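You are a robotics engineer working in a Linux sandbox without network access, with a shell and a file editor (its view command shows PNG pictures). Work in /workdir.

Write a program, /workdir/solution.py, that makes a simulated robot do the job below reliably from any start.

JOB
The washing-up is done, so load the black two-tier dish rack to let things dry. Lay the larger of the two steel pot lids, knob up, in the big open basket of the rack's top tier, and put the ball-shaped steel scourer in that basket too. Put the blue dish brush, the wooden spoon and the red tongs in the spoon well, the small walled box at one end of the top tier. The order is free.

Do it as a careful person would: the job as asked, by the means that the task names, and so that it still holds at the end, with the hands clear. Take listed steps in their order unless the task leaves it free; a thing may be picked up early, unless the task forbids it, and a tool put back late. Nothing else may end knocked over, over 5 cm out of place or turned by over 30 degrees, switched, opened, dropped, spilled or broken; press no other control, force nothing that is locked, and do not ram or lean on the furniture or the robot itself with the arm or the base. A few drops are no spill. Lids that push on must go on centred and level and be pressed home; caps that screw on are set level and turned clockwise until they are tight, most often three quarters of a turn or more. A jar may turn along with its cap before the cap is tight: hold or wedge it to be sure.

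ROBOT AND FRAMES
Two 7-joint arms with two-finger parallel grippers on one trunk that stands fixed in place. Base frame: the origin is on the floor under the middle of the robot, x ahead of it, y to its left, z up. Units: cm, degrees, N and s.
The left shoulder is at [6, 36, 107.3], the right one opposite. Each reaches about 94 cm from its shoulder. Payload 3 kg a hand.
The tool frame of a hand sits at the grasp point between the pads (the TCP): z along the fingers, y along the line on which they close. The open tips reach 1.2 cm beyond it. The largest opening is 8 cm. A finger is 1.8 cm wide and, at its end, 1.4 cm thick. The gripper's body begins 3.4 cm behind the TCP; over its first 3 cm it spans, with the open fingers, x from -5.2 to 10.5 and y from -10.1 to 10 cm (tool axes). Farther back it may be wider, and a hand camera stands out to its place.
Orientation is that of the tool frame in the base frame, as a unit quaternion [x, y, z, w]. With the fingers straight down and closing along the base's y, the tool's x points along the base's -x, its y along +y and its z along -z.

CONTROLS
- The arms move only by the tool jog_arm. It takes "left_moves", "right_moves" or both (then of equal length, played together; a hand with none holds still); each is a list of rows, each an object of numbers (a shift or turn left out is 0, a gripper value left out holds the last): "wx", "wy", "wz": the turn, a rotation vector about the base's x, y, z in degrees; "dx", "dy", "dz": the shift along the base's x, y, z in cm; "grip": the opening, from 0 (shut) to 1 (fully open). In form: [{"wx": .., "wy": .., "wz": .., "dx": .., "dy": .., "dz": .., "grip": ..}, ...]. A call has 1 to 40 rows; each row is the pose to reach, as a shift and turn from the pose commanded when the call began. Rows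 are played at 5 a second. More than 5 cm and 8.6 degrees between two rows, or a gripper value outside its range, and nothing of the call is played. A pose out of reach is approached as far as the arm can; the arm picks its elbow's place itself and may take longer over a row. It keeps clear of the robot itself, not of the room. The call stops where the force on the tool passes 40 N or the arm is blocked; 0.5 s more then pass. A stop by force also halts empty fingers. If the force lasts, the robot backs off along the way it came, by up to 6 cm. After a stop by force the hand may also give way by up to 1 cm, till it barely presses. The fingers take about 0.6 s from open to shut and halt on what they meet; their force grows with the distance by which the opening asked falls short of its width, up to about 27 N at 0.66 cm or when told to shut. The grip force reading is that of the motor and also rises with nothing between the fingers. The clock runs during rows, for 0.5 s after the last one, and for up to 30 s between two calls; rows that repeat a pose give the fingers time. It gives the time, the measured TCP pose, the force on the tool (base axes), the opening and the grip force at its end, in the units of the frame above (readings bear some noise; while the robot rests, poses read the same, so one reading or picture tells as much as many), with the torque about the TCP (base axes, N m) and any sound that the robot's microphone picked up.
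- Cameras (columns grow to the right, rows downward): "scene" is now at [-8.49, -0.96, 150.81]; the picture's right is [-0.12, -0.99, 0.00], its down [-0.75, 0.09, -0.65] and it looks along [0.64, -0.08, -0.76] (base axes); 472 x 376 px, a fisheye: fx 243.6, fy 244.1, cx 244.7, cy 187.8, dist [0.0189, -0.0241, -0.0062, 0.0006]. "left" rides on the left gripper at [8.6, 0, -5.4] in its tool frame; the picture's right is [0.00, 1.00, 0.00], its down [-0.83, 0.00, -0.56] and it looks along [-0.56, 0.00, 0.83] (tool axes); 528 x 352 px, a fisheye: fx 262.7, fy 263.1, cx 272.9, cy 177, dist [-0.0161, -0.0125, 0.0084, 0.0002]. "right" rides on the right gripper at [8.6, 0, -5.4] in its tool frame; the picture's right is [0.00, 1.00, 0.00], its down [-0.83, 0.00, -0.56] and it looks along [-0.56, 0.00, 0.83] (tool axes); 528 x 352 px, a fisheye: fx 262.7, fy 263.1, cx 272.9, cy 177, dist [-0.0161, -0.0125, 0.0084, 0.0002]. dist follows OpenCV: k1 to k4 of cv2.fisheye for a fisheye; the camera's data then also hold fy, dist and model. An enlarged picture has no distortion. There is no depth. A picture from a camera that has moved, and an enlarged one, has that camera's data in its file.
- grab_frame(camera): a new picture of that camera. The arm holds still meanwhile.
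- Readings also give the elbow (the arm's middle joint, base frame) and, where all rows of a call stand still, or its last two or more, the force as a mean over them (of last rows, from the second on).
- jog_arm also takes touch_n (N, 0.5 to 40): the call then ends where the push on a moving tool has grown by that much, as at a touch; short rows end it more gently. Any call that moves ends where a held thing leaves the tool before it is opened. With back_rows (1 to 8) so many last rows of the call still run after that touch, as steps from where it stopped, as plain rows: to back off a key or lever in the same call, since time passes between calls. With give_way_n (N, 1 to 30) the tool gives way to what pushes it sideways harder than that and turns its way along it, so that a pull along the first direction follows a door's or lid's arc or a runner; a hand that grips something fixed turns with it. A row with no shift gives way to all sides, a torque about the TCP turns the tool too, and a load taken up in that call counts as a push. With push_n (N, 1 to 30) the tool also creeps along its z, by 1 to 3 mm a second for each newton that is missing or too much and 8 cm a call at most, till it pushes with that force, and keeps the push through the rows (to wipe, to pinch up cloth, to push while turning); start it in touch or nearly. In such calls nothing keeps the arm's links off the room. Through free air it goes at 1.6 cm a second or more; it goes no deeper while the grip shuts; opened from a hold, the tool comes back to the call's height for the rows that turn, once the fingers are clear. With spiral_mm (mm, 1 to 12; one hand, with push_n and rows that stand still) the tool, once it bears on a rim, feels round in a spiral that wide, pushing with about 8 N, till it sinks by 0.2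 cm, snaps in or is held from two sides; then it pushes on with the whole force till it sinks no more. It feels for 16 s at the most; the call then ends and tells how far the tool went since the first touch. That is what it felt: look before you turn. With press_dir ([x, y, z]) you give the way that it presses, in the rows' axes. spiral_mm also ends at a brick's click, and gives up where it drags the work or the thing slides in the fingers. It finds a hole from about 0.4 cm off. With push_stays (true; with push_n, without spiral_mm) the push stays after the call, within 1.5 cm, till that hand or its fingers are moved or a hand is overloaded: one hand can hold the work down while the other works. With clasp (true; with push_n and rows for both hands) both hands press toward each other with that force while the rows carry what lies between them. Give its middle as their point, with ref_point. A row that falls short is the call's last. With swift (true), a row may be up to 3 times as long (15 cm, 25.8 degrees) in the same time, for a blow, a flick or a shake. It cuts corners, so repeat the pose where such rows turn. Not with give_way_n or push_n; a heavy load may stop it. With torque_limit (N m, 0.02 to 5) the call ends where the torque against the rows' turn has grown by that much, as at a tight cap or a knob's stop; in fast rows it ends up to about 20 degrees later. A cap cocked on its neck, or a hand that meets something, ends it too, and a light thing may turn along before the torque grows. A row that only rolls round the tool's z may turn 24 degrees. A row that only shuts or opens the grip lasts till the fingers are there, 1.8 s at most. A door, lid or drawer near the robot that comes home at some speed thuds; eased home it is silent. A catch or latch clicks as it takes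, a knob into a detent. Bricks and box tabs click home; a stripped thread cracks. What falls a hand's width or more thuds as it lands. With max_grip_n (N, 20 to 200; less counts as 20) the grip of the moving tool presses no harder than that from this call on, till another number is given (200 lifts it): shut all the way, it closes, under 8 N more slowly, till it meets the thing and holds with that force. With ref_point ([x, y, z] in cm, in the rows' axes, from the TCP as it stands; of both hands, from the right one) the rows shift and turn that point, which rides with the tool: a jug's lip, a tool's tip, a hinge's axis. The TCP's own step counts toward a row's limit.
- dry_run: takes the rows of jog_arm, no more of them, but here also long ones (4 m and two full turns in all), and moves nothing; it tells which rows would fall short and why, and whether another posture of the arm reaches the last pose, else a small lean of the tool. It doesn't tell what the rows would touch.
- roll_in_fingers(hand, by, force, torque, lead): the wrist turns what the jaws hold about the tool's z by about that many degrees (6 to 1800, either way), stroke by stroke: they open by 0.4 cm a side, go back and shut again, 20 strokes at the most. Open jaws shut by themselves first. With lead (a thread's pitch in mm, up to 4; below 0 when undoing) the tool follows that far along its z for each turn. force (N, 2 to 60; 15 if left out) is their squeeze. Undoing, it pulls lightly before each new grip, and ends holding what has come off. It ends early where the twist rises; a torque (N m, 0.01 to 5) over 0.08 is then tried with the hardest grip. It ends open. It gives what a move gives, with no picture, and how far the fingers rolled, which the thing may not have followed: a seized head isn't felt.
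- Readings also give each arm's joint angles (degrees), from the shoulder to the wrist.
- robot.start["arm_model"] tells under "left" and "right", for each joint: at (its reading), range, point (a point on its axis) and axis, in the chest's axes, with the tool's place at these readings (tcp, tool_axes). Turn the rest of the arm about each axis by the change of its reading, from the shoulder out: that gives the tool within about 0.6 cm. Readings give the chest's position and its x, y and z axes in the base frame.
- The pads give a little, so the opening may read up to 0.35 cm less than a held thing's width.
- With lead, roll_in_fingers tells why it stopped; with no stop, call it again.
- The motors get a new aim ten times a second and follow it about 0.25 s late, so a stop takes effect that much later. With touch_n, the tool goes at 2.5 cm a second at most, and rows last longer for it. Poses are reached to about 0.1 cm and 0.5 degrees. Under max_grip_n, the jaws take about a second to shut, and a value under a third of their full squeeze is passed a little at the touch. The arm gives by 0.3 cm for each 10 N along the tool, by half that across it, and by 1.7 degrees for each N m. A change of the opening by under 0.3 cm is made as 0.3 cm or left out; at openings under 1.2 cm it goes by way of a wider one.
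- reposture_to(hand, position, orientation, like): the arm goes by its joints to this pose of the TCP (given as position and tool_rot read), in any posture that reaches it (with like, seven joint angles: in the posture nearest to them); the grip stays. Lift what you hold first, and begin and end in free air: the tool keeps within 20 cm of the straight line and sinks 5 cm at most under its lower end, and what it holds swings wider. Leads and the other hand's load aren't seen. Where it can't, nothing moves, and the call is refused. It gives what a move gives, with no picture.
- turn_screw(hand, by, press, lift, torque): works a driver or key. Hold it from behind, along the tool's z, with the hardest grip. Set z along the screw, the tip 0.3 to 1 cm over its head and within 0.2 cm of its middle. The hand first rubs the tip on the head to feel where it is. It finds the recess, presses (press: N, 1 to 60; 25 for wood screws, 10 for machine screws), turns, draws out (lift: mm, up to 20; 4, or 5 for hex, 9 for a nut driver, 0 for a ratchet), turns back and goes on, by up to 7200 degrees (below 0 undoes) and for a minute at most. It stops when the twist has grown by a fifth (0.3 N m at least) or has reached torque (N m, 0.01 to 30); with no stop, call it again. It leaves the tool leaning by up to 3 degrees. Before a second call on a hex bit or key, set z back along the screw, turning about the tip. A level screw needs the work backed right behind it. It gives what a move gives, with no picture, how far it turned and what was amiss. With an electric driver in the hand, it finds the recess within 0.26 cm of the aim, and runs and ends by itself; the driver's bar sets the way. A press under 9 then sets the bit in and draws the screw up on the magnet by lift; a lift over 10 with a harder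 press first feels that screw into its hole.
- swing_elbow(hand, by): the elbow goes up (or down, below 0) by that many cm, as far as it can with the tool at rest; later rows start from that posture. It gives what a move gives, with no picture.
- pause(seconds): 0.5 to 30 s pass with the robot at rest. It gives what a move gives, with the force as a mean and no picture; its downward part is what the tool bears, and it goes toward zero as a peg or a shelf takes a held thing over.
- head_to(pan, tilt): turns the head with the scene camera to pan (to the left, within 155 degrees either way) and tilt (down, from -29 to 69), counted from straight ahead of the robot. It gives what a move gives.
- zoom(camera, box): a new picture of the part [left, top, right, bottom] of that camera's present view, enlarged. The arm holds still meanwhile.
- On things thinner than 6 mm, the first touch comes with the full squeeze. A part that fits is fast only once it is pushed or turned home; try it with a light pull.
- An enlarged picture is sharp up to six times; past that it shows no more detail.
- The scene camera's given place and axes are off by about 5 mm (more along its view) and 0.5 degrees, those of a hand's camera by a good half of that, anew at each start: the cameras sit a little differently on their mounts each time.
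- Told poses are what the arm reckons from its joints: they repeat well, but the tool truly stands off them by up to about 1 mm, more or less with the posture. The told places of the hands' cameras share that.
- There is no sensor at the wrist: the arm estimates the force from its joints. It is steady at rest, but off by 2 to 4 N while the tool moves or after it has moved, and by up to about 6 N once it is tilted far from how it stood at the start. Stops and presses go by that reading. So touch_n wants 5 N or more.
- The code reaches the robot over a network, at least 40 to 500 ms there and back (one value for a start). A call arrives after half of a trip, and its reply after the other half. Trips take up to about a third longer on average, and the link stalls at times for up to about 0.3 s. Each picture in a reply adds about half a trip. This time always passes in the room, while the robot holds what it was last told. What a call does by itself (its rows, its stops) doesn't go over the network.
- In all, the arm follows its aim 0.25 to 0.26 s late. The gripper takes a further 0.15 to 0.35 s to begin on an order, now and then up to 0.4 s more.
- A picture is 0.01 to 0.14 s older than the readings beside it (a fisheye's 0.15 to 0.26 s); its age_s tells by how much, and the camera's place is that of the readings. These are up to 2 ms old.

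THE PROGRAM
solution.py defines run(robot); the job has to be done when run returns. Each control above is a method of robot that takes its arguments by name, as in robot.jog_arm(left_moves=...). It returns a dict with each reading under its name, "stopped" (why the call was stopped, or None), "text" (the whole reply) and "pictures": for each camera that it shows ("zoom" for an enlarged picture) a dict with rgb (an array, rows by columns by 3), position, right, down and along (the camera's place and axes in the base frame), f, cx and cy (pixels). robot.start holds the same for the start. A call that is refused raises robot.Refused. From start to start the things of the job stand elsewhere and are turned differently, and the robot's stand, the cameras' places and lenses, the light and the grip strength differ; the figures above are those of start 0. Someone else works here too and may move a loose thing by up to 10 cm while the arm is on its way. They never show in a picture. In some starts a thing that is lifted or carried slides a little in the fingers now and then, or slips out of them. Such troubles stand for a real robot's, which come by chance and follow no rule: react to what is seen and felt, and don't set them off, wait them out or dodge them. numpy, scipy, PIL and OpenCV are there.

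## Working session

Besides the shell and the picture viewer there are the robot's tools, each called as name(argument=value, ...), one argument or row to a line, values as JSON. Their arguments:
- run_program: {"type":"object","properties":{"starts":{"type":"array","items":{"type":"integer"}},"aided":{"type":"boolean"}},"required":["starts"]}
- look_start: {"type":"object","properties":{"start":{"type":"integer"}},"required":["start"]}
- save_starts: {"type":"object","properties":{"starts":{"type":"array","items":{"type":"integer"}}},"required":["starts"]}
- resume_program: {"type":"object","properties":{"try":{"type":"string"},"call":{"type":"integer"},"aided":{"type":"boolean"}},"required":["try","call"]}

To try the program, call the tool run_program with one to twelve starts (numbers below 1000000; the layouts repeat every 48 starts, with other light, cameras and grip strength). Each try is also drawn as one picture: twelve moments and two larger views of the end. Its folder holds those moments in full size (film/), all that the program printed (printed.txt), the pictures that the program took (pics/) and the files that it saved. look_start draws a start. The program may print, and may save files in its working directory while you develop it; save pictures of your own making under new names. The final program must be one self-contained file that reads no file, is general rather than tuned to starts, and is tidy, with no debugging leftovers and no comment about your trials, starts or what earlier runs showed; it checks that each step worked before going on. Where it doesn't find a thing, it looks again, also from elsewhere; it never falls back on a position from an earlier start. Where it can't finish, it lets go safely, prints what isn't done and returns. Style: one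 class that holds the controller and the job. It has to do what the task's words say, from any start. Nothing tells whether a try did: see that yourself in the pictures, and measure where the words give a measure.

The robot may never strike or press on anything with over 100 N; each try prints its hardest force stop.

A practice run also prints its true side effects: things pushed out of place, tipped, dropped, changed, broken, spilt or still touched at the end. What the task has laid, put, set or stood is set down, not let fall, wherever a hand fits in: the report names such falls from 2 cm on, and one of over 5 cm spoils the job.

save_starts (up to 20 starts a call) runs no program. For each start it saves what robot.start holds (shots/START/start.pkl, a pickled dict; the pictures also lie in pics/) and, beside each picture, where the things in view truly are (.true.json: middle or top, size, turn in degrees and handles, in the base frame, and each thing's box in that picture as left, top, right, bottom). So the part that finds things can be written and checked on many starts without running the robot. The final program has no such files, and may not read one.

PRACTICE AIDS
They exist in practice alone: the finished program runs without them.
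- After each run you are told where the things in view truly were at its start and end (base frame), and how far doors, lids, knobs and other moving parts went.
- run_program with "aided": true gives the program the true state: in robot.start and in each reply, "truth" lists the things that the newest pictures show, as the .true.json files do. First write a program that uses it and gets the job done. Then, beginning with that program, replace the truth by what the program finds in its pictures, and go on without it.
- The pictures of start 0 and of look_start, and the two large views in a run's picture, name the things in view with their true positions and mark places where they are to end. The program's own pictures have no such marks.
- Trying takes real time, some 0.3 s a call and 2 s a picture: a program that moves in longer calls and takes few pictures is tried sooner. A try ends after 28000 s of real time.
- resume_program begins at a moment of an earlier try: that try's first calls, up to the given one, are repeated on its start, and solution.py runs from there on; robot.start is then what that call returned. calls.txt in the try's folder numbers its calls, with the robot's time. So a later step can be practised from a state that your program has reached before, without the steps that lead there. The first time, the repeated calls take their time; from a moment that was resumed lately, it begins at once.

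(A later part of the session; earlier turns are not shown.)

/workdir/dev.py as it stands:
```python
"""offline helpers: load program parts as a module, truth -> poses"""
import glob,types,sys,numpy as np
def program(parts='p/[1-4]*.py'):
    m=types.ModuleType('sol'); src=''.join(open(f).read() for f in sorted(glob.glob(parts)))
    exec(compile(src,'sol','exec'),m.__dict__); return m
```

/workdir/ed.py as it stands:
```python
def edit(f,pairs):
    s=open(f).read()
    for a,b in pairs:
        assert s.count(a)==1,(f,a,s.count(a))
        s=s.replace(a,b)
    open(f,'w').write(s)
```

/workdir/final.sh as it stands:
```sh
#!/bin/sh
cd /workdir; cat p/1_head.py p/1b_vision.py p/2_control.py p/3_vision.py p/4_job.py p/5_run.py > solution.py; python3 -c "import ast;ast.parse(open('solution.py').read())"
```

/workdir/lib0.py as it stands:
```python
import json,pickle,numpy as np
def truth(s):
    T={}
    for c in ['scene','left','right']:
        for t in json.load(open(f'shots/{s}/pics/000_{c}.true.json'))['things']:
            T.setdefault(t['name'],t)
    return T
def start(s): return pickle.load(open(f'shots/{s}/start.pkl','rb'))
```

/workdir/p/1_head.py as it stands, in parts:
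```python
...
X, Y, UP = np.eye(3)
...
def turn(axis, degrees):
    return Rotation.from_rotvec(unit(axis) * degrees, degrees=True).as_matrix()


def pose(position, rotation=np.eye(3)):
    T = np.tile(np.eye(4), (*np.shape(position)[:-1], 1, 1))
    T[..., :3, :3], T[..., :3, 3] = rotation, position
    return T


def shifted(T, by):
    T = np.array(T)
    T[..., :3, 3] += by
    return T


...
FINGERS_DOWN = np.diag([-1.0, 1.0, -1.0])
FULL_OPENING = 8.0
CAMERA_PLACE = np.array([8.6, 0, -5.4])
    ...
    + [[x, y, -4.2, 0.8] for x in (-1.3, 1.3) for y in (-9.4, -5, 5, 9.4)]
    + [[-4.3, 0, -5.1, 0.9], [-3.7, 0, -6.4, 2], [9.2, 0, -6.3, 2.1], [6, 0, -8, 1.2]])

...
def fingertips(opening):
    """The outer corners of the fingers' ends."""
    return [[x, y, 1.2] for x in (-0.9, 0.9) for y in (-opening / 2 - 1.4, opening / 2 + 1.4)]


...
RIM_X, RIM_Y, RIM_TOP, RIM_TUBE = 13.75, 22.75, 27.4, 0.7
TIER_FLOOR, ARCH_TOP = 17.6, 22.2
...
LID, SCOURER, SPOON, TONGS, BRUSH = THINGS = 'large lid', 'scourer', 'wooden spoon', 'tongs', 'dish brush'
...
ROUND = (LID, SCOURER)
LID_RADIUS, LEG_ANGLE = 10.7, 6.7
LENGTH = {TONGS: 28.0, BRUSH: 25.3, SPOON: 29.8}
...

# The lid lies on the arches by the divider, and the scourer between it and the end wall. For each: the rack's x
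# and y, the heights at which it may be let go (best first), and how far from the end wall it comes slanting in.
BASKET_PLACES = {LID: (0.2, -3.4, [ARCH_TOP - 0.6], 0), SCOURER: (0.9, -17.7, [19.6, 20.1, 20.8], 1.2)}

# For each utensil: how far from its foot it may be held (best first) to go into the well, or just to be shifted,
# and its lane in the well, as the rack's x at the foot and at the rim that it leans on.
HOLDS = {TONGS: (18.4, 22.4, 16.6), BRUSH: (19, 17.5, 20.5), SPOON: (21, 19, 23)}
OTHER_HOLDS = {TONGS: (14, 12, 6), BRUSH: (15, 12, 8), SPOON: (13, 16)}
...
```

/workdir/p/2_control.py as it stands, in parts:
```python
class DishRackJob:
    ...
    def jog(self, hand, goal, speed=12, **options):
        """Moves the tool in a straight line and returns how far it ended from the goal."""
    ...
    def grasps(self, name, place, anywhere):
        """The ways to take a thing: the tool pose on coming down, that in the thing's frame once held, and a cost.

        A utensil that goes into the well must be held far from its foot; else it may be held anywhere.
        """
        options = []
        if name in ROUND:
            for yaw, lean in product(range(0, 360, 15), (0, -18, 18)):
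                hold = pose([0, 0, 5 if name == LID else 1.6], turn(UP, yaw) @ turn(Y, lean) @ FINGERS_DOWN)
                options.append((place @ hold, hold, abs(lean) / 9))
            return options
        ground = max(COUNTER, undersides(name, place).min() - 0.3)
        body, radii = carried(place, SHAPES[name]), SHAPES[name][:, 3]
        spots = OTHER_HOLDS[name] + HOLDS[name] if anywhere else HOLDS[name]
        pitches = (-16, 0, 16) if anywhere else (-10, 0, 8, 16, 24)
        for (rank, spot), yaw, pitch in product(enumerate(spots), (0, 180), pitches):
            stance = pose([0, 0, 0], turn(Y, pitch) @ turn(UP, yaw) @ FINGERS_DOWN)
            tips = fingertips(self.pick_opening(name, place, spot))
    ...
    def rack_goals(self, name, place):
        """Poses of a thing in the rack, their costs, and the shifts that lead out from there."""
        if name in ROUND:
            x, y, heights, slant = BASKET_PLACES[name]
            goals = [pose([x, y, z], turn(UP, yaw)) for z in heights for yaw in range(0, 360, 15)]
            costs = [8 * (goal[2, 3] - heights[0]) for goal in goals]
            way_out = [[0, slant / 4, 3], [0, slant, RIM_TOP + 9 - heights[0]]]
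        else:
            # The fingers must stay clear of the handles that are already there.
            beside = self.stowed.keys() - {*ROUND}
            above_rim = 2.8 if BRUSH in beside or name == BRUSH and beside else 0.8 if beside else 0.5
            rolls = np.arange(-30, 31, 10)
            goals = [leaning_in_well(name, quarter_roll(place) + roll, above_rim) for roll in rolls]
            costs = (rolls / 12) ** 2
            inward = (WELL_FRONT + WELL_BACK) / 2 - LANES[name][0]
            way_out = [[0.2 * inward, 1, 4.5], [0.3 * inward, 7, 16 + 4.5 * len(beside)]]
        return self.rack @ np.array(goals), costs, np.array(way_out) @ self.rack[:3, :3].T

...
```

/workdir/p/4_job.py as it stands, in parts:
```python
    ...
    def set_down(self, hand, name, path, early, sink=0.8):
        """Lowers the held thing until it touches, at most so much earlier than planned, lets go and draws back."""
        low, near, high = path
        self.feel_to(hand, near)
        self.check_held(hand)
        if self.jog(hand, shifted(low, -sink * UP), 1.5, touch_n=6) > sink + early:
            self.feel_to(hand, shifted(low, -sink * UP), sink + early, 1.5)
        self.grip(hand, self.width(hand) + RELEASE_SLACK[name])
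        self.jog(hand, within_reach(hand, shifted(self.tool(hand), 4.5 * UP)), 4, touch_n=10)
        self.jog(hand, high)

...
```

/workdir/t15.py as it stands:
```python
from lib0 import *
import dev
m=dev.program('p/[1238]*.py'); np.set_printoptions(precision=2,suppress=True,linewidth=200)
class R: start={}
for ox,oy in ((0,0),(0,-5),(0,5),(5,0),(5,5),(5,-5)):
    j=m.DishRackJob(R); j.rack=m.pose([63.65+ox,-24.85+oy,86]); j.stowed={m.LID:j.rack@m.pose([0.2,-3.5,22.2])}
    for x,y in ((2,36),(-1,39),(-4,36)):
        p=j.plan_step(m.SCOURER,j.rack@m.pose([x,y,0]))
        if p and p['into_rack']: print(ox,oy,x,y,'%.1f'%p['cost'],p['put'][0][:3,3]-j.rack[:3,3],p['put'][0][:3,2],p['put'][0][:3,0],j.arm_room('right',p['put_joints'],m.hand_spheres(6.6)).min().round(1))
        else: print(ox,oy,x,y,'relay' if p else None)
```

```bash
cd /workdir; python3 - <<'E'
from ed import edit
edit('p/2_control.py',[
("""            x, y, heights, slant = BASKET_PLACES[name]
""","""            x, y, heights, way_out = BASKET_PLACES[name]
"""),
("""            way_out = [[0, slant / 4, 3], [0, slant, RIM_TOP + 9 - heights[0]]]
""",""),
("""                hold = pose([0, 0, 5 if name == LID else 1.6], turn(UP, yaw) @ turn(Y, lean) @ FINGERS_DOWN)
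""","""                stance = turn(UP, yaw) @ turn(Y, lean) @ FINGERS_DOWN
                if name == LID:
                    hold = pose(KNOB_HEIGHT * UP, stance)
                else:
                    tips = turn(UP, yaw) @ [0 if anywhere else SCOURER_OFFSET, 0, 0.4]
                    hold = pose(tips, stance) @ pose([0, 0, -FINGER_REACH])
"""),
("""        A utensil that goes into the well must be held far from its foot; else it may be held anywhere.
""","""        What goes into the rack needs a hold that suits its place there; else it may be held anywhere.
"""),
])
edit('p/1_head.py',[
("""# The lid lies on the arches by the divider, and the scourer between it and the end wall. For each: the rack's x
# and y, the heights at which it may be let go (best first), and how far from the end wall it comes slanting in.
BASKET_PLACES = {LID: (0.2, -3.4, [ARCH_TOP - 0.6], 0), SCOURER: (0.9, -17.7, [19.6, 20.1, 20.8], 1.2)}
""","""# The lid lies on the arches by the divider, and the scourer between it and the end wall. For each: the rack's x
# and y, the heights at which it may be let go (best first), and the shifts that lead out from there. The scourer
# is held a little off its middle, so that the fingers go between two arches.
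BASKET_PLACES = {LID: (0.2, -3.4, [ARCH_TOP - 0.6], [[0, 0, 3], [0, 0, 14.8]]),
                 SCOURER: (0.9, -17.25, [19.0, 19.4, 20.6], [[0, -0.4, 3], [0, 0.6, 17.4]])}
SCOURER_OFFSET = 0.7
"""),
("LID_RADIUS, LEG_ANGLE = 10.7, 6.7","LID_RADIUS, KNOB_HEIGHT, LEG_ANGLE = 10.7, 5.0, 6.7"),
("FULL_OPENING = 8.0","FULL_OPENING, FINGER_REACH = 8.0, 1.2"),
("return [[x, y, 1.2] for x in (-0.9, 0.9)","return [[x, y, FINGER_REACH] for x in (-0.9, 0.9)"),
("[6, 0, -8, 1.2]","[6, 0, -8.8, 1.2]"),
])
edit('p/4_job.py',[
("if self.jog(hand, shifted(low, -sink * UP), 1.5, touch_n=6) > sink + early:","if self.jog(hand, shifted(low, -sink * UP), 1.5, touch_n=6 if sink else 9) > sink + early:"),
])
E
sed -i 's/\[0.2,-3.5,22.2\]/[0.2,-3.4,22.2]/' t15.py; python3 t15.py;  OMP_NUM_THREADS=1 python3 t8.py scourer 33 42 47 36 30| cut -c1-150
```

```text
0 0 2 36 9.7 [  0.9  -16.55  20.6 ] [ 0.  0. -1.] [-0. -1.  0.] 0.8
0 0 -1 39 8.7 [  0.9  -16.55  20.6 ] [ 0.  0. -1.] [-0. -1.  0.] 0.8
0 0 -4 36 9.8 [  0.9  -16.55  20.6 ] [ 0.  0. -1.] [-0. -1.  0.] 0.8
0 -5 2 36 9.1 [  0.9  -16.55  20.6 ] [ 0.  0. -1.] [-0. -1.  0.] 0.8
0 -5 -1 39 8.5 [  0.9  -16.55  20.6 ] [ 0.  0. -1.] [-0. -1.  0.] 0.8
0 -5 -4 36 9.3 [  0.9  -16.55  20.6 ] [ 0.  0. -1.] [-0. -1.  0.] 0.8
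0 5 2 36 12.5 [  0.9  -16.55  20.6 ] [ 0.  0. -1.] [-0. -1.  0.] 0.8
0 5 -1 39 8.8 [  0.9  -16.55  20.6 ] [ 0.  0. -1.] [-0. -1.  0.] 0.8
0 5 -4 36 10.9 [  0.9  -16.55  20.6 ] [ 0.  0. -1.] [-0. -1.  0.] 0.8
5 0 2 36 11.8 [  0.9  -16.55  20.6 ] [ 0.  0. -1.] [-0. -1.  0.] 0.8
5 0 -1 39 8.3 [  0.9  -16.55  20.6 ] [ 0.  0. -1.] [-0. -1.  0.] 0.8
5 0 -4 36 9.4 [  0.9  -16.55  20.6 ] [ 0.  0. -1.] [-0. -1.  0.] 0.8
5 5 2 36 relay
5 5 -1 39 17.3 [  0.9  -17.58  20.94] [-0.   -0.31 -0.95] [ 0.    0.95 -0.31] 0.4
5 5 -4 36 11.2 [  0.9  -16.55  20.6 ] [ 0.  0. -1.] [-0. -1.  0.] 0.8
5 -5 2 36 9.2 [  0.9  -16.55  20.6 ] [ 0.  0. -1.] [-0. -1.  0.] 0.8
5 -5 -1 39 8.2 [  0.9  -16.55  20.6 ] [ 0.  0. -1.] [-0. -1.  0.] 0.8
5 -5 -4 36 8.8 [  0.9  -16.55  20.6 ] [ 0.  0. -1.] [-0. -1.  0.] 0.8
33 [0. 0.] scourer      right m1.0 cost 23.4 0.1s DIRECT room 4.6 1.0 hold [-0.9 -0.5  1.5] z [ 0.3  0.2 -1. ] [-0.  -0.3 -1. ] 
42 [-0. -5.] scourer      right m1.0 cost 16.9 0.3s DIRECT room 4.6 0.4 hold [0.3 0.  1.5] z [ 0.3  0.  -1. ] [-0.  -0.3 -1. ] 
47 [0. 0.] scourer      right m1.0 cost 17.4 0.2s DIRECT room 4.6 0.4 hold [0.2 0.2 1.5] z [ 0.2  0.2 -1. ] [ 0.  -0.3 -1. ] 
36 [0. 0.] scourer      left m1.0 cost 0.4 7.6s RELAY1 room 4.6 4.6 hold [0.  0.  1.6] z [ 0.  0. -1.] [ 0.  0. -1.] (array([62.6, 14.1]), array([ 0.9
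30 [5. 5.] scourer      left m1.0 cost 0.8 3.6s RELAY1 room 4.6 4.6 hold [0.  0.  1.6] z [ 0.  0. -1.] [ 0.  0. -1.] (array([56.7, 14.1]), array([ 0.9
```

```bash
cd /workdir; ls; ls p; wc -l p/*; cat final.sh mk.sh; cat t15.py; cat t8.py
```

```text
a.png
a.txt
all.txt
b.png
b.txt
dev.py
ed.py
final.sh
geo.py
kin.py
lib0.py
ll.py
lv.py
m0.png
m1.png
mk.sh
mkx.sh
mont.py
o103.png
o113.png
old
p
pics
pv.py
rp.py
runs
shots
solution.py
src
st.sh
start0
t1.py
t10.py
t11.py
t12.py
t13.py
t14.py
t15.py
t2.py
t3.py
t4.py
t5.py
t6.py
t7.py
t8.py
t8.txt
t8_after.txt
t8_before.txt
t8_brush.txt
t8_lid.txt
t8_scourer.txt
t8_spoon.txt
t8_tongs.txt
t8a.txt
t8b.txt
t9.py
v1.py
v10.py
v11.py
v12.py
v13.py
v14.py
v15.py
v16.py
v17.py
v18.py
v19.py
v2.py
v20.py
v21.py
v22.py
v23.py
v24.py
v25.py
v25.sh
v26.py
v27.py
v28.py
v29.py
v3.py
v30.py
v4.py
v5.py
v6.py
v7.py
v8.py
v9.py
vv.py
x
1_head.py
1b_vision.py
2_control.py
3_vision.py
4_job.py
5_run.py
8_truth.py
9_aided.py
  326 p/1_head.py
  204 p/1b_vision.py
  402 p/2_control.py
  153 p/3_vision.py
  163 p/4_job.py
    4 p/5_run.py
   15 p/8_truth.py
  104 p/9_aided.py
 1371 total
#!/bin/sh
cd /workdir; cat p/1_head.py p/1b_vision.py p/2_control.py p/3_vision.py p/4_job.py p/5_run.py > solution.py; python3 -c "import ast;ast.parse(open('solution.py').read())"
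#!/bin/sh
cd /workdir; cat p/1_head.py p/1b_vision.py p/2_control.py p/3_vision.py p/4_job.py p/8_truth.py p/9_aided.py > solution.py; python3 -c "import ast;ast.parse(open('solution.py').read())"
from lib0 import *
import dev
m=dev.program('p/[1238]*.py'); np.set_printoptions(precision=2,suppress=True,linewidth=200)
class R: start={}
for ox,oy in ((0,0),(0,-5),(0,5),(5,0),(5,5),(5,-5)):
    j=m.DishRackJob(R); j.rack=m.pose([63.65+ox,-24.85+oy,86]); j.stowed={m.LID:j.rack@m.pose([0.2,-3.4,22.2])}
    for x,y in ((2,36),(-1,39),(-4,36)):
        p=j.plan_step(m.SCOURER,j.rack@m.pose([x,y,0]))
        if p and p['into_rack']: print(ox,oy,x,y,'%.1f'%p['cost'],p['put'][0][:3,3]-j.rack[:3,3],p['put'][0][:3,2],p['put'][0][:3,0],j.arm_room('right',p['put_joints'],m.hand_spheres(6.6)).min().round(1))
        else: print(ox,oy,x,y,'relay' if p else None)
from lib0 import *
import dev,time,sys,os
m=dev.program(os.environ.get('P','p')+'/[1238]*.py'); np.set_printoptions(precision=1,suppress=True,linewidth=200)
class R: start={}
names=[n for n in m.THINGS if sys.argv[1] in n or sys.argv[1]=='all']
for s in map(int,sys.argv[2:]):
    T=truth(s); j=m.DishRackJob(R); j.rack=m.true_rack(T['dish rack spoon well'])
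    off=j.rack[:3,3]-[63.65,-24.85,86]
    j.relief={'left':np.array([np.array(p)+c for c,r,z in [((105,31,0),11.8,94),((85,52.5,0),5,90),((88,10,0),2,91),((84.6,-72.4,0),8.4,90.5)] for p in m.ring(r+.7,60,z)])+off}
    for n in names:
        if m.TRUE_NAMES[n] not in T: continue
        P=m.true_pose(n,T[m.TRUE_NAMES[n]],int(os.environ.get('ROLL',0))); t=time.time()
        j.stowed={k:j.rack@(m.pose([1,-3.6,22.2]) if k==m.LID else m.pose([1,-17.5,17.6]) if k==m.SCOURER else m.shifted(m.leaning_in_well(k,0,0),[0,-0.8,0])) for k in m.THINGS[:m.THINGS.index(n)]}
        h='%d %s %-12s'%(s,off[:2].round(),n)
        p=j.plan_step(n,P)
        if not p: print(h,'NONE',(P[:3,3]-off)[:2],P[:2,0]); continue
        h+=' %s m%.1f cost %.1f %.1fs'%(p['hand'],j.margin,p['cost'],time.time()-t)
        if 'push' in p: print(h,'PUSH',p['push'][2][:2,3]-off[:2],p['push'][3][:2,3]-off[:2],p['push'][2][:3,2],j.arm_room(p['hand'],p['joints'],m.hand_spheres(0)).min().round(1)); continue
        room=[j.arm_room(p['hand'],p[k],m.hand_spheres(3)).min().round(1) for k in('pick_joints','put_joints')]
        G=p['put'][0]@np.linalg.inv(p['hold'])
        print(h,'DIRECT' if p['into_rack'] else 'RELAY%d'%p['stage'],'room',*room,'hold',p['hold'][:3,3],'z',p['pick'][0][:3,2],p['put'][0][:3,2],'' if p['into_rack'] else (G[:2,3]-off[:2],G[:2,0]))
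```

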